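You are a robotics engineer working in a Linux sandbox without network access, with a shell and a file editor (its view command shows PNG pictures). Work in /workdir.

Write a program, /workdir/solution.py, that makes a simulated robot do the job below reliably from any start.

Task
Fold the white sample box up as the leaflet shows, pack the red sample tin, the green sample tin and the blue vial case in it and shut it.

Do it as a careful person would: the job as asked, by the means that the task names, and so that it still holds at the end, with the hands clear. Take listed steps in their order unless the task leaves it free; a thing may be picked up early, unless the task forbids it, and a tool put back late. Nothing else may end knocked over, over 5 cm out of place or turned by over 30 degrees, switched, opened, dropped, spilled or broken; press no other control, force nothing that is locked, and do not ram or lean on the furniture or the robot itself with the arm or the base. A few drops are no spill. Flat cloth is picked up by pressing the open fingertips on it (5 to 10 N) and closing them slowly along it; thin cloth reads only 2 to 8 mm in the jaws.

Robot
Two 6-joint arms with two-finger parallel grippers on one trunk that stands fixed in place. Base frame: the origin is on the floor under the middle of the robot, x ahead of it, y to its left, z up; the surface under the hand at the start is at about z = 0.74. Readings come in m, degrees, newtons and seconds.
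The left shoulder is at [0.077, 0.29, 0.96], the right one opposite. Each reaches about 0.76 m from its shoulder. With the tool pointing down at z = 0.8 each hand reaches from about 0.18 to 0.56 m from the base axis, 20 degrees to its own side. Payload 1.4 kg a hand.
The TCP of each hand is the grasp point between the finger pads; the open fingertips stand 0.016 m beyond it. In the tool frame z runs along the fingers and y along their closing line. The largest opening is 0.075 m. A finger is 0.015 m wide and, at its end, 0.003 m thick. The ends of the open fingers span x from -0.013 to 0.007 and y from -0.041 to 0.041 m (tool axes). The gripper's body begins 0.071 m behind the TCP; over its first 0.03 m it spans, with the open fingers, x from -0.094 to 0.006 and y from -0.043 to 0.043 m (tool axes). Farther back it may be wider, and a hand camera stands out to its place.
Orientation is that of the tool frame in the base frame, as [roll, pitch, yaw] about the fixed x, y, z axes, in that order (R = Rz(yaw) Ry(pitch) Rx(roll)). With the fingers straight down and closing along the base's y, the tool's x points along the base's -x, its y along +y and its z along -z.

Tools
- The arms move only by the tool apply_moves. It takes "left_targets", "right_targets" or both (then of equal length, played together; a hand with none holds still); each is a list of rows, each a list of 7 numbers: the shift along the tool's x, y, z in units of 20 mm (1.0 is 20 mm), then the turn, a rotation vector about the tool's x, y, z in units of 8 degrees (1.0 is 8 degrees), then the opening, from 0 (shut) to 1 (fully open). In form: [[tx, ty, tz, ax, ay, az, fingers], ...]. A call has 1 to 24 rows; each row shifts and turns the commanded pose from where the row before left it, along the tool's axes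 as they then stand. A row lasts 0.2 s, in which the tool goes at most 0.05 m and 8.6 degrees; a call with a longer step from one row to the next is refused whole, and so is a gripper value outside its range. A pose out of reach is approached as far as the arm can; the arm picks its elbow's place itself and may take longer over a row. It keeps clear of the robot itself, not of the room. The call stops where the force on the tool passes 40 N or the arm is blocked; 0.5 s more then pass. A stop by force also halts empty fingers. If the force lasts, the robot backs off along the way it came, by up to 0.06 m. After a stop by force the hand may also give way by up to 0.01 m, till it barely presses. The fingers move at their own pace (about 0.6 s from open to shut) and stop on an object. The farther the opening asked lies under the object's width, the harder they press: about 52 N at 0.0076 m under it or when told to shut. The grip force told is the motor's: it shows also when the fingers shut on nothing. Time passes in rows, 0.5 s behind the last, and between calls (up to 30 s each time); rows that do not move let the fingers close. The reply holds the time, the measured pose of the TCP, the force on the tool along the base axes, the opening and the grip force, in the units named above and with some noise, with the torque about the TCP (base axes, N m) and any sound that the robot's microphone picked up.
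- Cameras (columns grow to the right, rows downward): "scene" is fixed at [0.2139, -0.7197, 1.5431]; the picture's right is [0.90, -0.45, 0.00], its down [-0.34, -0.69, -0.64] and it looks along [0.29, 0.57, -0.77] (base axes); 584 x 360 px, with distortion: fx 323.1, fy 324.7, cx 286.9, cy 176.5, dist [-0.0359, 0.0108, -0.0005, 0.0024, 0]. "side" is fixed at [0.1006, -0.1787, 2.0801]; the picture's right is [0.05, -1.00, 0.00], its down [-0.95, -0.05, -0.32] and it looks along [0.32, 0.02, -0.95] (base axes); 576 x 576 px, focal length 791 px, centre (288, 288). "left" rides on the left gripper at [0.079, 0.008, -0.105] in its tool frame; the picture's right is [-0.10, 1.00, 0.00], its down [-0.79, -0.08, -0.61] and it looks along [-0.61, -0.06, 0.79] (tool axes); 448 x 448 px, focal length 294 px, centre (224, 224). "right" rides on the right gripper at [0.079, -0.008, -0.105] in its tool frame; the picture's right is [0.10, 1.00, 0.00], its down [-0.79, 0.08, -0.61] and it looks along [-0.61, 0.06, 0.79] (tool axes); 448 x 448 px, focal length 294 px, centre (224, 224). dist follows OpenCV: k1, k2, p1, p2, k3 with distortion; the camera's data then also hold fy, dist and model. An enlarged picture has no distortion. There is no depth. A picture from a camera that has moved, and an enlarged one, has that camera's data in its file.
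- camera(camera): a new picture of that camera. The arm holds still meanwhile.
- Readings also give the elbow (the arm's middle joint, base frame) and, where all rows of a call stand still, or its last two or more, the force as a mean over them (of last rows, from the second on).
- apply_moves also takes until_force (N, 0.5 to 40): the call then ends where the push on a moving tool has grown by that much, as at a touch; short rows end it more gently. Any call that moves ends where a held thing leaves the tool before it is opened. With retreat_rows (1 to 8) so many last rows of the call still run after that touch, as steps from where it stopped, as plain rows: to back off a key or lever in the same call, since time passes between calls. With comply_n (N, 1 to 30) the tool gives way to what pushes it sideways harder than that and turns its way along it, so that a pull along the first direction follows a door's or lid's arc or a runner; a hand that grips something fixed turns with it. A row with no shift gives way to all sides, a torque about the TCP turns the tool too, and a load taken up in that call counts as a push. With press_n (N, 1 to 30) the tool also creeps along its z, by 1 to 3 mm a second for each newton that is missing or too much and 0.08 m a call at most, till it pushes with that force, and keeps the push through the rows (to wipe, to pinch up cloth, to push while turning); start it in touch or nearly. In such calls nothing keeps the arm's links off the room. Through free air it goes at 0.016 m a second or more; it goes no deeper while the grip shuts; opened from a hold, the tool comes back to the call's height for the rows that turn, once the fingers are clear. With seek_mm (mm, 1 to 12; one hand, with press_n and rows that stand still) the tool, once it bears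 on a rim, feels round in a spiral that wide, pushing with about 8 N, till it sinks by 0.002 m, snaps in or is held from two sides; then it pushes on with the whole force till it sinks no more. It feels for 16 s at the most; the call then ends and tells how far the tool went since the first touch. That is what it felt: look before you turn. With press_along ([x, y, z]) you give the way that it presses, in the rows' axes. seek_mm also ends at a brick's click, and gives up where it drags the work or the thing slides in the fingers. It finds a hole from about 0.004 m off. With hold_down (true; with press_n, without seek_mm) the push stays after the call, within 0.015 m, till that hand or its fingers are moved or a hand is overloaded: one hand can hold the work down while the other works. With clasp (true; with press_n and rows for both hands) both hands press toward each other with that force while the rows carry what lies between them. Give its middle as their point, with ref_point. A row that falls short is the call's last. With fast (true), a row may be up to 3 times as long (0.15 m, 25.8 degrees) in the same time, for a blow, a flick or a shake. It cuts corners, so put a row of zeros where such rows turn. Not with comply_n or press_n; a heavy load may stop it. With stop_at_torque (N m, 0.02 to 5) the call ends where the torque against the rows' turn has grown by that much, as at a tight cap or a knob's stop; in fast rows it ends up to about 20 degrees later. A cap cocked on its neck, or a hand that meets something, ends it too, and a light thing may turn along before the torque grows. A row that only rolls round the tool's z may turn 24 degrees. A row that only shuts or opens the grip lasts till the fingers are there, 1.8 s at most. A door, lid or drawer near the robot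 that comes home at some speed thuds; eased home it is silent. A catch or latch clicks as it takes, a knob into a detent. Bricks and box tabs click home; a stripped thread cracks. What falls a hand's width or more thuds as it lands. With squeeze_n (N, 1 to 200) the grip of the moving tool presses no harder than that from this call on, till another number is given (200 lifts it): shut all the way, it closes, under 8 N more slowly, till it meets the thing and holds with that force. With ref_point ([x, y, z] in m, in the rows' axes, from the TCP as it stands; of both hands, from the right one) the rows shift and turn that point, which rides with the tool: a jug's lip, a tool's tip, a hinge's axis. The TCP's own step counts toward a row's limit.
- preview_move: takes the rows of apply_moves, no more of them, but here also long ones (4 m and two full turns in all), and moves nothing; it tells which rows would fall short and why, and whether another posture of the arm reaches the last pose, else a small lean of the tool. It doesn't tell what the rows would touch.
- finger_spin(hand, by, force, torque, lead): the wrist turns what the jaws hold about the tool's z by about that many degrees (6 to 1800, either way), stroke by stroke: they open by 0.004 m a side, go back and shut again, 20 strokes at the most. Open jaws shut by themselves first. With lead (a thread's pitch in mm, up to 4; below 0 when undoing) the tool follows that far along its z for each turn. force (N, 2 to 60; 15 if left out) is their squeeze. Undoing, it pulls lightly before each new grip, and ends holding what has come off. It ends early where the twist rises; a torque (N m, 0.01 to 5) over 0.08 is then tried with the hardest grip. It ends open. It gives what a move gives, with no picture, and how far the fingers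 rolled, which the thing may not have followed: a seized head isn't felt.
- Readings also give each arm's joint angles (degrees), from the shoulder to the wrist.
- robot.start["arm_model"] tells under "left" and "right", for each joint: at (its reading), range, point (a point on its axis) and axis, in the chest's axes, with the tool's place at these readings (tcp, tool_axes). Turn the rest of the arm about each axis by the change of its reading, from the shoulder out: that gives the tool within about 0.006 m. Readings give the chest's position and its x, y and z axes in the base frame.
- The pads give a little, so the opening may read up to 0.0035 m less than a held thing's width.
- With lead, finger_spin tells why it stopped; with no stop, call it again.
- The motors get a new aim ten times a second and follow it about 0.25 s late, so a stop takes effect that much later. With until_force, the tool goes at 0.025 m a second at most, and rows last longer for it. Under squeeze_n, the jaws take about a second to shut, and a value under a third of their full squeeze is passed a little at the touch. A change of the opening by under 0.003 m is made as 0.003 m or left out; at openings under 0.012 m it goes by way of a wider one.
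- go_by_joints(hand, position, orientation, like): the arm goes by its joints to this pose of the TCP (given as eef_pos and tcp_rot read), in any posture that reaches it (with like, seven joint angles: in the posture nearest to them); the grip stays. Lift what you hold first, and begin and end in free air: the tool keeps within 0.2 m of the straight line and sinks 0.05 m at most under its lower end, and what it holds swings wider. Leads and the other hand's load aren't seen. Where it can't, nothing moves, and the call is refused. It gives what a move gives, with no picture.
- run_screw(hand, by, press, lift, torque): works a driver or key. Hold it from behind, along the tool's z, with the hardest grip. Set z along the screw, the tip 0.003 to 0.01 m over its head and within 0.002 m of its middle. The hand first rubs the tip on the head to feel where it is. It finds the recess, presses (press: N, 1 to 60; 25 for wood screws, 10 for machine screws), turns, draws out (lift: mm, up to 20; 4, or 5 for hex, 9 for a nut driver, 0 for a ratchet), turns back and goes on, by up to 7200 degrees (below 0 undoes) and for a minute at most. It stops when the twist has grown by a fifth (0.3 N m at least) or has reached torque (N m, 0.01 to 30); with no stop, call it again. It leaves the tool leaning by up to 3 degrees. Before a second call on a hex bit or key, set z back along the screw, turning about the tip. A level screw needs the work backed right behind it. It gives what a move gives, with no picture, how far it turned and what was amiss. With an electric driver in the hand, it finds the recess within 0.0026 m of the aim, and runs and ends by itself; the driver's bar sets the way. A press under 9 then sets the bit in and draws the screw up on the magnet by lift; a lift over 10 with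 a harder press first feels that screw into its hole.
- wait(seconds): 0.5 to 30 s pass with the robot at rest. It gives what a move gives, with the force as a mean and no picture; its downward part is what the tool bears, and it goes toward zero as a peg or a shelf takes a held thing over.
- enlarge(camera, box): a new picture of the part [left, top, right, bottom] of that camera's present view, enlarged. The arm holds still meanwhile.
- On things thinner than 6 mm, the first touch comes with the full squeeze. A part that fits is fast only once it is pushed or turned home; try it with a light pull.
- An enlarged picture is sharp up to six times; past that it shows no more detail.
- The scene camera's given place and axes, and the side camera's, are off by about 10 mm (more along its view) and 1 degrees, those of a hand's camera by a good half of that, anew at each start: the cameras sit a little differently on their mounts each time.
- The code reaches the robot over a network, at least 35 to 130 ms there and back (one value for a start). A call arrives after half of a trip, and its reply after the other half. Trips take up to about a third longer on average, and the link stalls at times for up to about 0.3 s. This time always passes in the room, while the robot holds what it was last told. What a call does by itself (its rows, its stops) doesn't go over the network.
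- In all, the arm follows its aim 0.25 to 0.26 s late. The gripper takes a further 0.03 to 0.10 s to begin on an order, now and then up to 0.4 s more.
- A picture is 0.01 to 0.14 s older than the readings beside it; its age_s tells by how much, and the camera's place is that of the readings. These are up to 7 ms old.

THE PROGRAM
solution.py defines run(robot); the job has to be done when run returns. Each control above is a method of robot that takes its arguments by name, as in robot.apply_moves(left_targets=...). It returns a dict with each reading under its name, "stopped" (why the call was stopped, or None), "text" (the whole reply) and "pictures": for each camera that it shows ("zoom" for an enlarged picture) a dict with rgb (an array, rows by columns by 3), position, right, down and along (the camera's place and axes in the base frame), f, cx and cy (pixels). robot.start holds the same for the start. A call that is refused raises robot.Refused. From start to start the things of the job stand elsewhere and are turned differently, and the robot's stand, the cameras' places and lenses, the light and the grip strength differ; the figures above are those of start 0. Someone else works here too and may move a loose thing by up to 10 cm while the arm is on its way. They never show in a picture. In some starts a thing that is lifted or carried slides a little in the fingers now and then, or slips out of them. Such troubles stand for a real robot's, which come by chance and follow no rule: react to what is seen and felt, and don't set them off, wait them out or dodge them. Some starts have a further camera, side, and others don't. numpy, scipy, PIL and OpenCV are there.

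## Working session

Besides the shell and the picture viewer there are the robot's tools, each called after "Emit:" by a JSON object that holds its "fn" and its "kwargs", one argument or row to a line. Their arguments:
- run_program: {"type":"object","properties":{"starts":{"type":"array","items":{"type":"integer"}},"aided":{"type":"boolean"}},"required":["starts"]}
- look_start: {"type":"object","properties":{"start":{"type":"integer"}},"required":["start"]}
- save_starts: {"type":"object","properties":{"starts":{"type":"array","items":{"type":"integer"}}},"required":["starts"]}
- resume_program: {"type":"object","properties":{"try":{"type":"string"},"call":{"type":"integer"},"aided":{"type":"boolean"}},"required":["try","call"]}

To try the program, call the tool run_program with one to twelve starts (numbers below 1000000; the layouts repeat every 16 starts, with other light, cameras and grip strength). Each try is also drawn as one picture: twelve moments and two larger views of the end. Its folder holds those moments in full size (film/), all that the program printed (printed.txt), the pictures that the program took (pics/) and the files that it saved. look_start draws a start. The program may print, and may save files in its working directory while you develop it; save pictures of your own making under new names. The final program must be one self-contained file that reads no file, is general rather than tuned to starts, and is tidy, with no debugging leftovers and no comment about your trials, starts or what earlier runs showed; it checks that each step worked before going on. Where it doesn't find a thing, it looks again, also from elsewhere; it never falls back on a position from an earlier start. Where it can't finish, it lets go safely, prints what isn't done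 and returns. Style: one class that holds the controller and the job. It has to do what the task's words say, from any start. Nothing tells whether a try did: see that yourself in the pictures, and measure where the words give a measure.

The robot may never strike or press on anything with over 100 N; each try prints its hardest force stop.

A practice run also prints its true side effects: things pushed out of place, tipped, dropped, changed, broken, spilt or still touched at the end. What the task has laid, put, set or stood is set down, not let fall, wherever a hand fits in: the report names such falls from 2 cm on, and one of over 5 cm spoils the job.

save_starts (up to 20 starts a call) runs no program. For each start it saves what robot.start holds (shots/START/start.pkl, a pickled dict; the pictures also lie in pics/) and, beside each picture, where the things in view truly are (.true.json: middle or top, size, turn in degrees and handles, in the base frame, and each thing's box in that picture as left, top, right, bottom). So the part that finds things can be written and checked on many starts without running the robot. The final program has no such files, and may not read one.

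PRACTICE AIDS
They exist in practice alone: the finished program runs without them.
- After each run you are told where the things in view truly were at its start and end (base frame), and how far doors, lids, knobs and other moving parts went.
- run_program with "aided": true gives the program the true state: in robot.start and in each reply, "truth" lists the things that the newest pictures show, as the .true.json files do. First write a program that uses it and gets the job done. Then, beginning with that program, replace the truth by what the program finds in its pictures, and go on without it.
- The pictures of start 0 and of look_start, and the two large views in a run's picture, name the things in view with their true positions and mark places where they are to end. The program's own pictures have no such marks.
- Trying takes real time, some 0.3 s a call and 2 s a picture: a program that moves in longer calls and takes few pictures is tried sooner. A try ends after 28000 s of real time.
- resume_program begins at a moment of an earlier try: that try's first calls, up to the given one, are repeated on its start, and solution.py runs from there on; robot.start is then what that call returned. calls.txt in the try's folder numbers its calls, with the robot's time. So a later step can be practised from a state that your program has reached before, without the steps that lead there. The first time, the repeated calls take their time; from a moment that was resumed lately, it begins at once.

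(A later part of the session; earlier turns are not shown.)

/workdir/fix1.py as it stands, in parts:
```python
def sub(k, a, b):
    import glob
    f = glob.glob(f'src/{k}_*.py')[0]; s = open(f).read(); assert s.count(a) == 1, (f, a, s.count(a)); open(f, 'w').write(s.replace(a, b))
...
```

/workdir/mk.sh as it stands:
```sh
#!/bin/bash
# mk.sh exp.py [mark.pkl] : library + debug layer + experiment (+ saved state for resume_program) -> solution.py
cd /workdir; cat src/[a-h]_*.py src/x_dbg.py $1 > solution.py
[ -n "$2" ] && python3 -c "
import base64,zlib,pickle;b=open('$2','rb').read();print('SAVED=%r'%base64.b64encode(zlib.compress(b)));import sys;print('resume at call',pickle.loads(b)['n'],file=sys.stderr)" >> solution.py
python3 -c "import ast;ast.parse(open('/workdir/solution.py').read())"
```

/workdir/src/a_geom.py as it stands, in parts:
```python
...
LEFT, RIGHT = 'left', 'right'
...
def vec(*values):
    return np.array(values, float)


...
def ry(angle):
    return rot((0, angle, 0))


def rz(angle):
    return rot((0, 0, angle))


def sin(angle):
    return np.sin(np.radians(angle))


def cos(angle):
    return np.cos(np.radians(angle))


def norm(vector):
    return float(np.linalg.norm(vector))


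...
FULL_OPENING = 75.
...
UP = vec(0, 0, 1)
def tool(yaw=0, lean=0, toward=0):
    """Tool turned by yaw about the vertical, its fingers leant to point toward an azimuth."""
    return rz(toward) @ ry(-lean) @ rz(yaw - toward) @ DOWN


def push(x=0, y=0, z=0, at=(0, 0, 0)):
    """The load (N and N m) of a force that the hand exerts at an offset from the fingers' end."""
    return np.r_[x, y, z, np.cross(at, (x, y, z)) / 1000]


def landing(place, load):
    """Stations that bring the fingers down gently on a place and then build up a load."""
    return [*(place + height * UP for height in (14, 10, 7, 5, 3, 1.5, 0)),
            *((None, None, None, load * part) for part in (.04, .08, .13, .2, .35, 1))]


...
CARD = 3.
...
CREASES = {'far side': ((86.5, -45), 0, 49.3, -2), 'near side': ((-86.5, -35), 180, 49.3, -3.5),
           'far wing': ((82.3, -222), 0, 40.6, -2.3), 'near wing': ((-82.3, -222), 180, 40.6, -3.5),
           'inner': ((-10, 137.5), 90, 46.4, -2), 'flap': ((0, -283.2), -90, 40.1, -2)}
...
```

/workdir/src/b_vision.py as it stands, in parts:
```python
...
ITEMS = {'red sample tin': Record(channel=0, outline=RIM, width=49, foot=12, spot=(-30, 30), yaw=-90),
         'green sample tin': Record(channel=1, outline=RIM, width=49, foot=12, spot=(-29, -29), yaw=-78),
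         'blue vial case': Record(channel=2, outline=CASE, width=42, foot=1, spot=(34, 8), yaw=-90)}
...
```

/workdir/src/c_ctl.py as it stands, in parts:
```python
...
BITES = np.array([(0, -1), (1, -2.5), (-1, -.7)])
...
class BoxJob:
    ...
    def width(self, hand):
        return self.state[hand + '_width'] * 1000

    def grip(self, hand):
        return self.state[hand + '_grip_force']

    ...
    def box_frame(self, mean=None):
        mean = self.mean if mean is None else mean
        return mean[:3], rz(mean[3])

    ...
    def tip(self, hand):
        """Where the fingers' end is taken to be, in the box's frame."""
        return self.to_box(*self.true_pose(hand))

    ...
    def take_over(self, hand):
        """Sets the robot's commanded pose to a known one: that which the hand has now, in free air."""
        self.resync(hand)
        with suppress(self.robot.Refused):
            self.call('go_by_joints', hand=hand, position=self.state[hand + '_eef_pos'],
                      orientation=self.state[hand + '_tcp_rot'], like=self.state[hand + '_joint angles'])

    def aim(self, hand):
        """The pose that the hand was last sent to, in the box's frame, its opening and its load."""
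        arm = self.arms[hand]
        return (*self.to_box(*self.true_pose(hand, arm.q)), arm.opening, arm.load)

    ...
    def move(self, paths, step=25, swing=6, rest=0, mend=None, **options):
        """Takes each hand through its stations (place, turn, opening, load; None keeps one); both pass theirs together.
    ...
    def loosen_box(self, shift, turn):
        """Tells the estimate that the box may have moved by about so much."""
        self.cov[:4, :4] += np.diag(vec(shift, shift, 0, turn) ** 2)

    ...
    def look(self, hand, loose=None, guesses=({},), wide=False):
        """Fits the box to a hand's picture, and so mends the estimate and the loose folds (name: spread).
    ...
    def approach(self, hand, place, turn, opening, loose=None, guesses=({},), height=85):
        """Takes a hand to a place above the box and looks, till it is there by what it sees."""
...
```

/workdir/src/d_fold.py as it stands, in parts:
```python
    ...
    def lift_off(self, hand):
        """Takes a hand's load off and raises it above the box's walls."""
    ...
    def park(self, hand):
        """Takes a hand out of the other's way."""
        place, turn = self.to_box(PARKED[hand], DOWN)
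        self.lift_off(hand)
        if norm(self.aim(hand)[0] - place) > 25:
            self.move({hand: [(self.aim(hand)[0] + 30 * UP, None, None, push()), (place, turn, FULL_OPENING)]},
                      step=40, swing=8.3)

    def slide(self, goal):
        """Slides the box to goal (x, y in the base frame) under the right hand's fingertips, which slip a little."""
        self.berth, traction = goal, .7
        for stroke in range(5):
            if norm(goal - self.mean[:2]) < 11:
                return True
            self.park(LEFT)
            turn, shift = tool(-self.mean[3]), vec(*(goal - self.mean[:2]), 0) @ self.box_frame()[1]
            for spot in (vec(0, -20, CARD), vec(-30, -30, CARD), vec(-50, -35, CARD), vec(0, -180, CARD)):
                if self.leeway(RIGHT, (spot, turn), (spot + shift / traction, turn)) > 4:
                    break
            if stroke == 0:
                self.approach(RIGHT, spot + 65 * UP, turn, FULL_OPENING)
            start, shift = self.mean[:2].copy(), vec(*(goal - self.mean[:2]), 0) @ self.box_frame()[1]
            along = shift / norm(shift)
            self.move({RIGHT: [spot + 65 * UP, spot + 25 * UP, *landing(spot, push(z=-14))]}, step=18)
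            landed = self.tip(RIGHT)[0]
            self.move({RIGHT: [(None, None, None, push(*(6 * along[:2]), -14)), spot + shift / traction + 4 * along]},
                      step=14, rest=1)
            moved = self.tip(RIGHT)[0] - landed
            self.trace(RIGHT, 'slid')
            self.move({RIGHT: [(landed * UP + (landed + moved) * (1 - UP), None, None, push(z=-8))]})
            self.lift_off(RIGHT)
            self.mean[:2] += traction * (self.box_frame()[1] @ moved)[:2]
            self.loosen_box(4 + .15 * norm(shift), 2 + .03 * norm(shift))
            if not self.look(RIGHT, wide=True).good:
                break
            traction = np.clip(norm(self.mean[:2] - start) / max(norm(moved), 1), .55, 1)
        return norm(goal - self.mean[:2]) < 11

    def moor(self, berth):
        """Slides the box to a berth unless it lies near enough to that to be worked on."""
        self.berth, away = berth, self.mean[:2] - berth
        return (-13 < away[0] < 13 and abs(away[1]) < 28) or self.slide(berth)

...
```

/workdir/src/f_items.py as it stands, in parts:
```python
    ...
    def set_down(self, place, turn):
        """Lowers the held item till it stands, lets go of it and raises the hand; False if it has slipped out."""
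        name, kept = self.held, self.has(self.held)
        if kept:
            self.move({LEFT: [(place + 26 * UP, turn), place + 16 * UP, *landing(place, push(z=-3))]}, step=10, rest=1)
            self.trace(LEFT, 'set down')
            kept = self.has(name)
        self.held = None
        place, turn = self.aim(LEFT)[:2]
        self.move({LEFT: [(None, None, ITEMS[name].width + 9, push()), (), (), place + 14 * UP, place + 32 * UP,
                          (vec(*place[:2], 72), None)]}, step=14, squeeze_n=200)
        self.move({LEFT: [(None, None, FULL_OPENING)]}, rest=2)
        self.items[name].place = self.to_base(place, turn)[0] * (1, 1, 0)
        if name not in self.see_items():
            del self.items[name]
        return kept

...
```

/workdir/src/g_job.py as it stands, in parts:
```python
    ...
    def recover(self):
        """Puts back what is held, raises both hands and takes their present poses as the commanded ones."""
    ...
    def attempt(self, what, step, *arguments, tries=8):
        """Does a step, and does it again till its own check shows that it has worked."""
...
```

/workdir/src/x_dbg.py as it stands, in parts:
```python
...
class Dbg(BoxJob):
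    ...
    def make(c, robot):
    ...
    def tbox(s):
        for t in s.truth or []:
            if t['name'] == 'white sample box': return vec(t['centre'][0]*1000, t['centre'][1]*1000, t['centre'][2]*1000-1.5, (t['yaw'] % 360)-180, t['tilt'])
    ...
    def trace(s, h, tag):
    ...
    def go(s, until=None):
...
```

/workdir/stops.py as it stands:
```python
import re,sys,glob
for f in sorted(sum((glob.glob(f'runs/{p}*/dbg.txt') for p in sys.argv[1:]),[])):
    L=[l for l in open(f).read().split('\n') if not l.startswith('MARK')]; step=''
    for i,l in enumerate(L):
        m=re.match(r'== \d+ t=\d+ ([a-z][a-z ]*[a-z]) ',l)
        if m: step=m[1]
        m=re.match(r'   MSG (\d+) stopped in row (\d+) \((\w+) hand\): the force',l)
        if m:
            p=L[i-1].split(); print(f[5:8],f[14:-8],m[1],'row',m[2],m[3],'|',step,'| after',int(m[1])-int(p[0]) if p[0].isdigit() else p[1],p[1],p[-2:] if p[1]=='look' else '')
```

```bash
cd /workdir; python3 - <<'E'
exec(open('fix1.py').read().split("sub('a'")[0])
sub('f', """        place, turn = self.aim(LEFT)[:2]
        self.move({LEFT: [(None, None, ITEMS[name].width + 9, push()), (), (), place + 14 * UP, place + 32 * UP,
                          (vec(*place[:2], 72), None)]}, step=14, squeeze_n=200)
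""", """        place, turn = self.aim(LEFT)[:2]
        place[2] = max(place[2], self.tip(LEFT)[0][2] - 3)  # an item that has slid down in the fingers lands early
        self.move({LEFT: [(place, None, None, push()), (None, None, ITEMS[name].width + 9), (), (), place + 14 * UP,
                          place + 32 * UP, vec(*place[:2], 72)]}, step=14, squeeze_n=200)
""")
E
cat > exp/sl.py <<'E'


WAYS = {'A': (14, 6, 14, 0), 'B': (14, 6, 6, 0), 'C': (10, 4.3, 14, 0), 'D': (14, 6, 14, 14), 'E': (10, 4.3, 7, 0)}
def run(robot):
    s = Dbg.make(robot)
    for h in s.arms: s.take_over(h)
    s.attempt('find', s.survey); s.park(LEFT)
    s.attempt('slide', s.slide, vec(440, -230))
    res = {}
    for k in range(40):
        key = 'ABCDE'[(k // 2) % 5]; force, tug, step, lean = WAYS[key]; inward = k % 2 == 0
        goal = vec(365 if inward else 440, -230)
        try:
            spot = vec(0, -20, CARD); shift = vec(*(goal - s.mean[:2]), 0) @ s.box_frame()[1]; along = shift / norm(shift)
            turn = tool(-s.mean[3], lean, np.degrees(np.arctan2(-along[1], -along[0])))
            s.approach(RIGHT, spot + 65 * UP, turn, FULL_OPENING)
            start = s.tbox()[:2]; shift = vec(*(goal - s.mean[:2]), 0) @ s.box_frame()[1]; along = shift / norm(shift)
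            s.move({RIGHT: [spot + 65 * UP, spot + 25 * UP, *landing(spot, push(z=-force))]}, step=18)
            landed = s.tip(RIGHT)[0]
            s.move({RIGHT: [(None, None, None, push(*(tug * along[:2]), -force)), spot + shift / .8 + 4 * along]}, step=step, rest=1)
            moved = s.tip(RIGHT)[0] - landed
            s.move({RIGHT: [(landed * UP + (landed + moved) * (1 - UP), None, None, push(z=-8))]})
            s.lift_off(RIGHT)
            s.mean[:2] += .8 * (s.box_frame()[1] @ moved)[:2]; s.loosen_box(15, 4)
            s.look(RIGHT, wide=True)
            res.setdefault(key + 'oi'[inward], []).append(f'{norm(s.tbox()[:2] - start) / norm(moved):.2f}')
        except Mishap as m:
            res.setdefault(key + 'oi'[inward], []).append('STOP' if 'force' in str(m) else str(m)[22:45]); s.recover(); s.loosen_box(30, 4); s.look(RIGHT, wide=True)
    for k in sorted(res, key=lambda k: k[::-1]): print(k, *res[k])
E
./mk.sh exp/sl.py
```

```text
(no output)
```

Emit:
{"fn": "run_program", "kwargs": {
  "starts": [201,211,213,203],
  "aided": true
}}

```text
start 201: the program ran to its end; ended at 531 s after 303 calls; force stops 0; side effects: none; picture: runs/095_start201/film.png
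truly, at the start (base frame, m): white sample box middle [0.389, -0.34, 0.741], turned 174.0 degrees; red sample tin middle [0.404, 0.111, 0.75], turned -51.0 degrees; white sample box inside top [0.389, -0.341, 0.743], turned 174.0 degrees; green sample tin middle [0.264, 0.038, 0.75], turned 5.0 degrees; blue vial case middle [0.509, 0.11, 0.75], turned -125.0 degrees; white sample box right front ear middle [0.29, -0.221, 0.741], turned to -0.0 degrees (shut 90.0, open 0.0); white sample box inner wall middle [0.406, -0.179, 0.741], turned to 0.0 degrees (shut 90.0, open 0.0); white sample box wall top middle [0.403, -0.206, 0.741], turned to -0.0 degrees (shut 90.0, open 0.0); white sample box front wall middle [0.4, -0.234, 0.741], turned to -0.0 degrees (shut 90.0, open 0.0); white sample box right side middle [0.278, -0.328, 0.741], turned to 0.0 degrees (shut 90.0, open 0.0); white sample box left front ear middle [0.51, -0.244, 0.741], turned to -0.0 degrees (shut 90.0, open 0.0); white sample box right back ear middle [0.268, -0.433, 0.741], turned to 0.0 degrees (shut 90.0, open 0.0); white sample box left side middle [0.5, -0.351, 0.741], turned to 0.0 degrees (shut 90.0, open 0.0); white sample box back wall middle [0.378, -0.445, 0.741], turned to -0.0 degrees (shut 90.0, open 0.0); white sample box left back ear middle [0.488, -0.456, 0.741], turned to 0.0 degrees (shut 90.0, open 0.0); white sample box right lid wing middle [0.267, -0.539, 0.741], turned to 0.0 degrees (shut 90.0, open 0.0)
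truly, at the end (base frame, m): white sample box middle [0.421, -0.23, 0.741], turned 168.0 degrees; red sample tin middle [0.404, 0.111, 0.75], turned -51.0 degrees; white sample box inside top [0.42, -0.232, 0.743], turned 168.0 degrees; green sample tin middle [0.264, 0.038, 0.75], turned 5.0 degrees; blue vial case middle [0.509, 0.11, 0.75], turned -125.0 degrees; white sample box left side middle [0.529, -0.254, 0.742], turned to 0.6 degrees (shut 90.0, open 0.0); white sample box back wall middle [0.398, -0.334, 0.742], turned to 0.0 degrees (shut 90.0, open 0.0); white sample box left back ear middle [0.506, -0.358, 0.742], turned to 0.4 degrees (shut 90.0, open 0.0); white sample box front wall middle [0.443, -0.127, 0.742], turned to 0.2 degrees (shut 90.0, open 0.0); white sample box right side middle [0.312, -0.207, 0.742], turned to 0.6 degrees (shut 90.0, open 0.0); white sample box left front ear middle [0.552, -0.149, 0.742], turned to 0.3 degrees (shut 90.0, open 0.0); white sample box wall top middle [0.449, -0.099, 0.742], turned to -0.1 degrees (shut 90.0, open 0.0); white sample box right back ear middle [0.29, -0.31, 0.742], turned to 0.4 degrees (shut 90.0, open 0.0); white sample box inner wall middle [0.455, -0.073, 0.742], turned to -0.1 degrees (shut 90.0, open 0.0); white sample box right front ear middle [0.335, -0.102, 0.742], turned to 0.3 degrees (shut 90.0, open 0.0); white sample box lid middle [0.376, -0.433, 0.742], turned to -0.0 degrees (shut 90.0, open 0.0)
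truly, parts that move: white sample box right front ear turns from 90 (shut) to 0 (open) degrees: -0 at the start, -0 to 0.4 on the way, 0.3 at the end; white sample box inner wall turns from 90 (shut) to 0 (open) degrees: 0 at the start, -0.1 to 0 on the way, -0.1 at the end; white sample box wall top turns from 90 (shut) to 0 (open) degrees: -0 at the start, -0.1 to -0 on the way, -0.1 at the end; white sample box front wall turns from 90 (shut) to 0 (open) degrees: -0 at the start, -0 to 0.4 on the way, 0.2 at the end; white sample box right side turns from 90 (shut) to 0 (open) degrees: 0 at the start, 0 to 0.7 on the way, 0.6 at the end; white sample box left front ear turns from 90 (shut) to 0 (open) degrees: -0 at the start, -0 to 0.4 on the way, 0.3 at the end; white sample box right back ear turns from 90 (shut) to 0 (open) degrees: 0 at the start, 0 to 0.5 on the way, 0.4 at the end; white sample box left side turns from 90 (shut) to 0 (open) degrees: 0 at the start, 0 to 0.6 on the way, 0.6 at the end
Ai 0.67 0.73 0.72 0.70
Bi 0.74 0.75 0.78 0.74
Ci 0.66 0.66 0.69 0.66
Di 0.58 0.57 0.57 0.58
Ei 0.72 0.74 0.74 0.75
Ao 0.69 0.70 0.67 0.69
Bo 0.72 0.71 0.69 0.70
Co 0.66 0.66 0.66 0.67
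Do 0.72 0.76 0.71 0.74
Eo 0.69 0.69 0.67 0.68

start 211: the program ran to its end; ended at 523 s after 306 calls; force stops 2, the hardest at 40 N; side effects: none; picture: runs/095_start211/film.png
truly, at the start (base frame, m): white sample box middle [0.458, -0.235, 0.741], turned 169.0 degrees; red sample tin middle [0.377, 0.067, 0.75], turned 139.0 degrees; white sample box inside top [0.458, -0.237, 0.743], turned 169.0 degrees; green sample tin middle [0.39, 0.223, 0.75], turned 59.0 degrees; blue vial case middle [0.557, 0.104, 0.75], turned 110.0 degrees; white sample box right side middle [0.349, -0.214, 0.741], turned to 0.0 degrees (shut 90.0, open 0.0); white sample box right front ear middle [0.37, -0.109, 0.741], turned to -0.0 degrees (shut 90.0, open 0.0); white sample box right back ear middle [0.33, -0.318, 0.741], turned to 0.0 degrees (shut 90.0, open 0.0); white sample box front wall middle [0.478, -0.131, 0.741], turned to -0.0 degrees (shut 90.0, open 0.0); white sample box wall top middle [0.484, -0.103, 0.741], turned to -0.0 degrees (shut 90.0, open 0.0); white sample box inner wall middle [0.489, -0.077, 0.741], turned to 0.0 degrees (shut 90.0, open 0.0); white sample box back wall middle [0.438, -0.34, 0.741], turned to -0.0 degrees (shut 90.0, open 0.0); white sample box right lid wing middle [0.32, -0.423, 0.741], turned to 0.0 degrees (shut 90.0, open 0.0); white sample box left side middle [0.568, -0.256, 0.741], turned to 0.0 degrees (shut 90.0, open 0.0); white sample box left front ear middle [0.588, -0.151, 0.741], turned to -0.0 degrees (shut 90.0, open 0.0); white sample box lid middle [0.419, -0.439, 0.741], turned to 0.0 degrees (shut 90.0, open 0.0)
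truly, at the end (base frame, m): white sample box middle [0.424, -0.226, 0.741], turned 159.0 degrees; red sample tin middle [0.377, 0.067, 0.75], turned 139.0 degrees; white sample box inside top [0.423, -0.227, 0.743], turned 159.0 degrees; green sample tin middle [0.39, 0.223, 0.75], turned 59.0 degrees; blue vial case middle [0.557, 0.104, 0.75], turned 110.0 degrees; white sample box left side middle [0.528, -0.265, 0.742], turned to 0.6 degrees (shut 90.0, open 0.0); white sample box back wall middle [0.386, -0.325, 0.742], turned to 0.0 degrees (shut 90.0, open 0.0); white sample box left back ear middle [0.49, -0.364, 0.742], turned to 0.5 degrees (shut 90.0, open 0.0); white sample box front wall middle [0.462, -0.126, 0.742], turned to 0.1 degrees (shut 90.0, open 0.0); white sample box right side middle [0.32, -0.186, 0.742], turned to 0.6 degrees (shut 90.0, open 0.0); white sample box left front ear middle [0.566, -0.165, 0.742], turned to 0.3 degrees (shut 90.0, open 0.0); white sample box wall top middle [0.471, -0.1, 0.742], turned to -0.1 degrees (shut 90.0, open 0.0); white sample box right back ear middle [0.283, -0.285, 0.742], turned to 0.4 degrees (shut 90.0, open 0.0); white sample box inner wall middle [0.481, -0.075, 0.742], turned to -0.1 degrees (shut 90.0, open 0.0); white sample box right front ear middle [0.358, -0.086, 0.742], turned to 0.2 degrees (shut 90.0, open 0.0); white sample box lid middle [0.351, -0.42, 0.742], turned to -0.1 degrees (shut 90.0, open 0.0)
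truly, parts that move: white sample box right side turns from 90 (shut) to 0 (open) degrees: 0 at the start, 0 to 0.8 on the way, 0.6 at the end; white sample box right front ear turns from 90 (shut) to 0 (open) degrees: -0 at the start, -0 to 0.4 on the way, 0.2 at the end; white sample box right back ear turns from 90 (shut) to 0 (open) degrees: 0 at the start, 0 to 0.5 on the way, 0.4 at the end; white sample box front wall turns from 90 (shut) to 0 (open) degrees: -0 at the start, -0 to 0.3 on the way, 0.1 at the end; white sample box wall top turns from 90 (shut) to 0 (open) degrees: -0 at the start, -0.1 to -0 on the way, -0.1 at the end; white sample box inner wall turns from 90 (shut) to 0 (open) degrees: 0 at the start, -0.1 to 0 on the way, -0.1 at the end; white sample box back wall turns from 90 (shut) to 0 (open) degrees: -0 at the start, -0 to 0.1 on the way, 0 at the end; white sample box right lid wing turns from 90 (shut) to 0 (open) degrees: 0 at the start, 0 to 0.4 on the way, 0.3 at the end
Ai STOP STOP 0.71 0.61
Bi 0.69 0.75 0.77 0.76
Ci 0.61 0.57 0.63 0.69
Di 0.47 0.53 0.50 0.48
Ei 0.70 0.74 0.74 0.71
Ao 0.58 0.66 0.66 0.64
Bo 0.65 0.66 0.69 0.68
Co 0.59 0.59 0.62 0.59
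Do 0.65 0.66 0.70 0.68
Eo 0.64 0.62 0.63 0.65

start 213: the program ran to its end; ended at 536 s after 314 calls; force stops 2, the hardest at 40 N; side effects: none; picture: runs/095_start213/film.png
truly, at the start (base frame, m): white sample box middle [0.492, -0.259, 0.741], turned -179.0 degrees; red sample tin middle [0.477, -0.009, 0.75], turned 140.0 degrees; white sample box inside top [0.493, -0.261, 0.743], turned -179.0 degrees; green sample tin middle [0.501, 0.12, 0.75], turned 150.0 degrees; blue vial case middle [0.597, 0.014, 0.75], turned -170.0 degrees; white sample box right front ear middle [0.38, -0.153, 0.741], turned to -0.0 degrees (shut 90.0, open 0.0); white sample box right side middle [0.381, -0.261, 0.741], turned to 0.0 degrees (shut 90.0, open 0.0); white sample box inner wall middle [0.491, -0.098, 0.741], turned to 0.0 degrees (shut 90.0, open 0.0); white sample box front wall middle [0.491, -0.153, 0.741], turned to -0.0 degrees (shut 90.0, open 0.0); white sample box right back ear middle [0.383, -0.366, 0.741], turned to 0.0 degrees (shut 90.0, open 0.0); white sample box wall top middle [0.491, -0.125, 0.741], turned to -0.0 degrees (shut 90.0, open 0.0); white sample box back wall middle [0.494, -0.366, 0.741], turned to -0.0 degrees (shut 90.0, open 0.0); white sample box right lid wing middle [0.394, -0.471, 0.741], turned to 0.0 degrees (shut 90.0, open 0.0); white sample box left front ear middle [0.602, -0.151, 0.741], turned to -0.0 degrees (shut 90.0, open 0.0); white sample box left side middle [0.604, -0.258, 0.741], turned to 0.0 degrees (shut 90.0, open 0.0); white sample box lid middle [0.495, -0.467, 0.741], turned to 0.0 degrees (shut 90.0, open 0.0)
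truly, at the end (base frame, m): white sample box middle [0.427, -0.228, 0.741], turned 174.0 degrees; red sample tin middle [0.477, -0.009, 0.75], turned 140.0 degrees; white sample box inside top [0.426, -0.23, 0.743], turned 174.0 degrees; green sample tin middle [0.501, 0.12, 0.75], turned 150.0 degrees; blue vial case middle [0.597, 0.014, 0.75], turned -170.0 degrees; white sample box left side middle [0.537, -0.24, 0.742], turned to 0.6 degrees (shut 90.0, open 0.0); white sample box back wall middle [0.415, -0.334, 0.742], turned to 0.0 degrees (shut 90.0, open 0.0); white sample box left back ear middle [0.526, -0.345, 0.742], turned to 0.6 degrees (shut 90.0, open 0.0); white sample box front wall middle [0.438, -0.123, 0.742], turned to 0.1 degrees (shut 90.0, open 0.0); white sample box right side middle [0.316, -0.217, 0.742], turned to 0.5 degrees (shut 90.0, open 0.0); white sample box left front ear middle [0.548, -0.133, 0.742], turned to 0.3 degrees (shut 90.0, open 0.0); white sample box wall top middle [0.441, -0.095, 0.742], turned to -0.1 degrees (shut 90.0, open 0.0); white sample box right back ear middle [0.305, -0.322, 0.742], turned to 0.4 degrees (shut 90.0, open 0.0); white sample box inner wall middle [0.444, -0.068, 0.742], turned to -0.1 degrees (shut 90.0, open 0.0); white sample box right front ear middle [0.327, -0.11, 0.742], turned to 0.2 degrees (shut 90.0, open 0.0); white sample box lid middle [0.405, -0.435, 0.742], turned to -0.0 degrees (shut 90.0, open 0.0)
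truly, parts that move: white sample box right front ear turns from 90 (shut) to 0 (open) degrees: -0 at the start, -0 to 0.4 on the way, 0.2 at the end; white sample box right side turns from 90 (shut) to 0 (open) degrees: 0 at the start, 0 to 0.7 on the way, 0.5 at the end; white sample box inner wall turns from 90 (shut) to 0 (open) degrees: 0 at the start, -0.1 to 0 on the way, -0.1 at the end; white sample box front wall turns from 90 (shut) to 0 (open) degrees: -0 at the start, -0 to 0.4 on the way, 0.1 at the end; white sample box right back ear turns from 90 (shut) to 0 (open) degrees: 0 at the start, 0 to 0.8 on the way, 0.4 at the end; white sample box wall top turns from 90 (shut) to 0 (open) degrees: -0 at the start, -0.2 to -0 on the way, -0.1 at the end; white sample box back wall turns from 90 (shut) to 0 (open) degrees: -0 at the start, -0 to 0.1 on the way, 0 at the end; white sample box right lid wing turns from 90 (shut) to 0 (open) degrees: 0 at the start, 0 to 0.4 on the way, 0.4 at the end
  15 slide MISHAP a move was cut short (stopped in row 6 (right hand): the force on the tool passed its limit at 40 N (the readings are from after the stop); the
  21 again: slide
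Ai 0.71 0.73 STOP 0.66
Bi 0.71 0.82 0.74 0.80
Ci 0.65 0.73 0.65 0.72
Di 0.60 0.61 0.59 0.57
Ei 0.76 0.77 0.76 0.78
Ao 0.71 0.70 0.74 0.72
Bo 0.73 0.75 0.75 0.74
Co 0.71 0.71 0.69 0.70
Do 0.77 0.76 0.77 0.76
Eo 0.70 0.72 0.71 0.73

start 203: the program ran to its end; ended at 591 s after 322 calls; force stops 4, the hardest at 40 N; side effects: none; picture: runs/095_start203/film.png
truly, at the start (base frame, m): white sample box middle [0.468, -0.182, 0.741], turned -175.0 degrees; red sample tin middle [0.405, 0.253, 0.75], turned 163.0 degrees; white sample box inside top [0.468, -0.183, 0.743], turned -175.0 degrees; green sample tin middle [0.517, 0.145, 0.75], turned 66.0 degrees; blue vial case middle [0.622, 0.126, 0.75], turned 121.0 degrees; white sample box right front ear middle [0.348, -0.084, 0.741], turned to -0.0 degrees (shut 90.0, open 0.0); white sample box right side middle [0.357, -0.191, 0.741], turned to 0.0 degrees (shut 90.0, open 0.0); white sample box front wall middle [0.459, -0.076, 0.741], turned to -0.0 degrees (shut 90.0, open 0.0); white sample box wall top middle [0.457, -0.048, 0.741], turned to -0.0 degrees (shut 90.0, open 0.0); white sample box inner wall middle [0.454, -0.021, 0.741], turned to 0.0 degrees (shut 90.0, open 0.0); white sample box right back ear middle [0.367, -0.296, 0.741], turned to 0.0 degrees (shut 90.0, open 0.0); white sample box back wall middle [0.477, -0.287, 0.741], turned to -0.0 degrees (shut 90.0, open 0.0); white sample box left front ear middle [0.57, -0.065, 0.741], turned to -0.0 degrees (shut 90.0, open 0.0); white sample box left side middle [0.579, -0.172, 0.741], turned to 0.0 degrees (shut 90.0, open 0.0); white sample box right lid wing middle [0.386, -0.4, 0.741], turned to 0.0 degrees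 (shut 90.0, open 0.0); white sample box left back ear middle [0.588, -0.277, 0.741], turned to 0.0 degrees (shut 90.0, open 0.0)
truly, at the end (base frame, m): white sample box middle [0.443, -0.232, 0.741], turned -176.0 degrees; red sample tin middle [0.405, 0.253, 0.75], turned 163.0 degrees; white sample box inside top [0.443, -0.234, 0.743], turned -176.0 degrees; green sample tin middle [0.517, 0.145, 0.75], turned 66.0 degrees; blue vial case middle [0.622, 0.126, 0.75], turned 121.0 degrees; white sample box back wall middle [0.45, -0.338, 0.742], turned to 0.0 degrees (shut 90.0, open 0.0); white sample box left side middle [0.554, -0.225, 0.742], turned to 0.5 degrees (shut 90.0, open 0.0); white sample box left back ear middle [0.561, -0.33, 0.742], turned to 0.6 degrees (shut 90.0, open 0.0); white sample box front wall middle [0.436, -0.126, 0.742], turned to 0.1 degrees (shut 90.0, open 0.0); white sample box right side middle [0.332, -0.239, 0.742], turned to 0.5 degrees (shut 90.0, open 0.0); white sample box right back ear middle [0.339, -0.345, 0.742], turned to 0.4 degrees (shut 90.0, open 0.0); white sample box left front ear middle [0.547, -0.117, 0.742], turned to 0.3 degrees (shut 90.0, open 0.0); white sample box wall top middle [0.434, -0.098, 0.742], turned to -0.0 degrees (shut 90.0, open 0.0); white sample box lid middle [0.457, -0.439, 0.742], turned to -0.0 degrees (shut 90.0, open 0.0); white sample box inner wall middle [0.432, -0.071, 0.742], turned to -0.1 degrees (shut 90.0, open 0.0); white sample box right front ear middle [0.325, -0.132, 0.742], turned to 0.2 degrees (shut 90.0, open 0.0)
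truly, parts that move: white sample box right front ear turns from 90 (shut) to 0 (open) degrees: -0 at the start, -0 to 0.3 on the way, 0.2 at the end; white sample box right side turns from 90 (shut) to 0 (open) degrees: 0 at the start, 0 to 0.7 on the way, 0.5 at the end; white sample box front wall turns from 90 (shut) to 0 (open) degrees: -0 at the start, -0 to 0.3 on the way, 0.1 at the end; white sample box wall top turns from 90 (shut) to 0 (open) degrees: -0 at the start, -0.2 to -0 on the way, -0 at the end; white sample box inner wall turns from 90 (shut) to 0 (open) degrees: 0 at the start, -0.1 to 0 on the way, -0.1 at the end; white sample box right back ear turns from 90 (shut) to 0 (open) degrees: 0 at the start, 0 to 0.5 on the way, 0.4 at the end; white sample box back wall turns from 90 (shut) to 0 (open) degrees: -0 at the start, -0 to 0.2 on the way, 0 at the end; white sample box left front ear turns from 90 (shut) to 0 (open) degrees: -0 at the start, -0 to 0.4 on the way, 0.3 at the end
Ai STOP STOP STOP STOP
Bi 0.81 0.85 0.83 0.87
Ci 0.79 0.81 0.73 0.73
Di 0.67 0.66 0.65 0.65
Ei 0.77 0.75 0.77 0.80
Ao 0.75 0.77 0.75 0.78
Bo 0.78 0.78 0.79 0.80
Co 0.74 0.73 0.74 0.74
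Do 0.78 0.80 0.77 0.77
Eo 0.73 0.74 0.75 0.75
```

```bash
cd /workdir; python3 - <<'E'
exec(open('fix1.py').read().split("sub('a'")[0])
sub('d', """*landing(spot, push(z=-14))]}, step=18)""", """*landing(spot, push(z=-12))]}, step=18)""")
sub('d', """            self.move({RIGHT: [(None, None, None, push(*(6 * along[:2]), -14)), spot + shift / traction + 4 * along]},
                      step=14, rest=1)
""", """            self.move({RIGHT: [(None, None, None, push(*(5 * along[:2]), -12)), spot + shift / traction + 4 * along]},
                      step=6, rest=1)   # any faster, the fingertips chatter
""")
sub('d', "self.berth, traction = goal, .7", "self.berth, traction = goal, .75")
E
python3 stops.py 07 08 09 2>&1 | grep -v "draw the\|slide the\| 095" | cut -c1-200 | tail -32; grep -B3 -A9 "MSG.*force on the tool" runs/094_start213/dbg.txt | grep -v "MISHAP\|MARK" | cut -c1-220
```

```text
079 104 165 row 2 right | break the crease of the far wing | after 2 look ['fw=2(47,', '0)']
079 105 116 row 5 right | break the crease of the near wing | after 2 look ['nw=1(39,', '8)']
079 105 208 row 3 left | break the crease of the inner wall | after 2 look ['inner=0(63,', '0)']
079 107 81 row 4 right | break the crease of the near wing | after 2 look ['nw=-0(47,', '0)']
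079 108 100 row 1 right | break the crease of the near wing | after 4 look ['nw=0(47,', '0)']
079 109 184 row 3 right | break the crease of the flap | after 2 look ['flap=3(52,', '0)']
079 110 75 row 4 right | break the crease of the near wing | after 2 look ['nw=-0(46,', '1)']
079 112 138 row 3 right | break the crease of the far wing | after 2 look ['fw=1(47,', '0)']
084 116 73 row 6 right | raise the near side | after 2 look ['ns=-2(39,', '0)']
084 116 83 row 3 right | raise the near side | after 2 look ['ns=-2(39,', '0)']
084 116 134 row 2 right | break the crease of the near wing | after 4 look ['nw=-1(47,', '0)']
087 121 178 row 5 left | break the crease of the inner wall | after 2 look ['inner=0(63,', '0)']
087 122 223 row 3 right | fold in the near front ear | after 2 look ['nfe=-40(26,', '7)']
087 126 84 row 2 right | break the crease of the near wing | after 4 look ['nw=0(47,', '0)']
087 127 75 row 1 right | break the crease of the near wing | after 4 look ['nw=1(47,', '0)']
089 145 34 row 2 right | raise the near side | after 1 roll 
089 145 79 row 2 right | break the crease of the near wing | after 1 roll 
089 145 211 row 2 left | break the crease of the inner wall | after 1 roll 
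090 145 34 row 6 right | raise the near side | after 1 roll 
090 145 193 row 24 left | break the crease of the inner wall | after 1 bite 
090 150 99 row 2 right | break the crease of the near wing | after 4 look ['nw=1(47,', '0)']
094 212 407 row 2 left | pack the red sample tin | after 1 set 
094 213 108 row 3 right | break the crease of the near side | after 2 look ['ns=2(39,', '0)']
094 213 129 row 4 right | break the crease of the near wing | after 2 look ['nw=1(47,', '0)']
095 203 22 row 9 right | slide | after 2 look ['0.2', '-0.1]']
095 203 98 row 10 right | slide | after 2 look ['-0.', '-0.2]']
095 203 174 row 10 right | slide | after 2 look ['0.', '-0.1]']
095 203 250 row 6 right | slide | after 2 look ['-0.', '-0.1]']
095 211 22 row 5 right | slide | after 2 look ['-0.', ']']
095 211 96 row 5 right | slide | after 2 look ['0.', '-0.1]']
095 213 15 row 6 right | slide | after 2 look ['-0.', '-0.1]']
095 213 174 row 9 right | slide | after 2 look ['0.', '-0.1]']
== 104 t=214 break the crease of the near side fbe=-38 ffe=-38 | d [-2.3 1.2 0.5 0.4] t0
106 look r ok 134 - 3 dp [-0.4 -2.8 -1. ] dr [-0.4  0.   0.1] ns=2(39, 0)
   MSG 108 stopped in row 3 (right hand): the force on the tool passed its limit at 40 N (the readings are from after the stop); the commanded pose is now the measured one
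== 114 t=229 break the crease of the near side fbe=-38 | d [-4.7 -1.1 -0.7 0.5] t0
116 look r ok 140 - 5 dp [ 3.9  0.3 -0.1] dr [-0.   0.   0.3] ns=2(39, 0)
120 bite near side 44 0 -3.5 r [-114.   -35.4    0.3] e [-2.1 -0.8 -1.1] r [ 0.2  0.3 -0.5] F [-5.2 -1.3 24.2] w 47.3 g 14 fbe=-38 nbe=1 | d [-2.1 -0.3 -0.7 0.8] t0
122 roll r [-104.5  -36.3   17.1] e [-0.3 -1.3 -2. ] r [-0.6 -0.   0.4] F [-4.8 -1.5 17.5] w 44.2 g 12 fbe=-38 nbe=1 ns=48 | d [-1.1 -0.3 -0.7 0.8] t0
125 look r ok 153 - 3 dp [ 0.4  0.8 -0. ] dr [-0.2 -0.   0.2] ns=23(39, 0)
== 125 t=252 break the crease of the near wing fbe=-38 nbe=1 ns=23 | d [-1.1 1.1 -0.7 0.9] t0
127 look r ok 100 - 1 dp [-0.4  4.1 -0.4] dr [ 0.3 -0.1  0.1] nw=1(47, 0)
   MSG 129 stopped in row 4 (right hand): the force on the tool passed its limit at 40 N (the readings are from after the stop); the commanded pose is now the measured one
== 135 t=267 break the crease of the near wing fbe=-38 nbe=1 ns=23 nw=1 | d [1.6 4.7 0.5 0.9] t0
137 look r ok 96 - 1 dp [-1.5  0.4 -0.1] dr [-0.   0.  -0.3] nw=1(47, 0)
141 bite near wing 46 0 -3.5 r [-104.3 -219.1    0.2] e [-0.3  3.2 -1.6] r [0.8 0.  0.6] F [-6.8 -1.7 20.8] w 38.1 g 13 fbe=-38 nbe=1 ns=23 | d [1.4 5.6 0.4 0.6] t0
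143 roll r [ -94.2 -220.3   13.9] e [ 2.1  1.7 -2.7] r [ 0.5 -0.8  0.1] F [-5.3  0.6 18.7] w 37.4 g 8 fbe=-38 nbe=1 ns=23 nw=50 | d [1.4 5.6 0.4 0.6] t0
146 look r ok 97 - 1 dp [-0.2 -0.2  0.3] dr [ 0.1 -0.1 -0.1] nw=24(47, 0)
== 146 t=290 draw the box within reach fbe=-38 nbe=1 ns=23 nw=24 | d [1.2 5. 0.5 0.5] t0
```

```bash
cd /workdir; cat > exp/bt.py <<'E'


WAYS = {'A': (15, 21), 'B': (10, 21), 'C': (10, 14)}
def run(robot):
    s = Dbg.make(robot); s.go(until=10); res = {}
    for k in range(48):
        key = 'ABC'[k % 3]; f1, f2 = WAYS[key]; name = 'near wing'; hand = RIGHT; skew = 0
        spot, outward, length, slant = CREASES[name]; out, hinge = rz(outward)[:, 0], vec(*spot, CARD); tug = 4
        def station(inset, lean, width, opening=None, force=21, share=1., inward=0):
            along = out * cos(lean) + UP * sin(lean)
            return (hinge - inset * out + along * width / 2, tool((outward + 90) % 180, lean, outward) @ ry(-skew),
                    opening or width, push(*(-force * UP - inward * along), at=-along * width / 2 * share))
        tilt, inset = BITES[0] + (slant, 0); span = length - 2 + inset; stage = 'pre'
        try:
            s.moor(s.berth)
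            down = station(10, tilt, length + 15, force=f1, share=.2)
            s.approach(hand, down[0] + 55 * UP, down[1], FULL_OPENING, {name: 3}, height=55)
            stage = 'land'
            s.move({hand: [(down[0] + 25 * UP, *down[1:3]), *landing(down[0], down[3])]}, step=15)
            stage = 'close'
            s.move({hand: [station(min(10, width - length + 2), tilt, width, force=f1, share=.2) for width in np.linspace(length + 15, span, 6)[1:]]}, rest=1)
            stage = 'open'
            s.move({hand: [station(inset, tilt, span, span + 4, f2, share=.7)]}, rest=1)
            stage = 'bite'
            s.move({hand: [station(inset, tilt, span, span - 8, share=.7, inward=tug)]}, rest=4, squeeze_n=12)
            s.trace(hand, 'bite ' + key); stage = 'release'
            res.setdefault(key, []).append(f'{s.width(hand):.0f}' + ('' if s.width(hand) > length - 7.5 and s.grip(hand) > 4 else '!')); lean = 0
            s.move({hand: [station(inset, lean, span, span - 8, 12), (), station(inset, lean, span + 3, span + 4, 10), station(inset, lean, span + 6, span + 11, 10)]}, rest=1)
            free = station(inset, lean, span + 6, span + 11, 0)
            s.move({hand: [free, free[0] + 16 * UP, (down[0] + 55 * UP, down[1], FULL_OPENING)]}, step=30, swing=8, rest=1, squeeze_n=200)
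            s.loosen_box(4, 1)
        except Mishap as m:
            res.setdefault(key, []).append(stage.upper() if 'force' in str(m) else '?'); s.recover()
    for k in sorted(res): print(k, *res[k])
E
./mk.sh exp/bt.py
```

```text
(no output)
```

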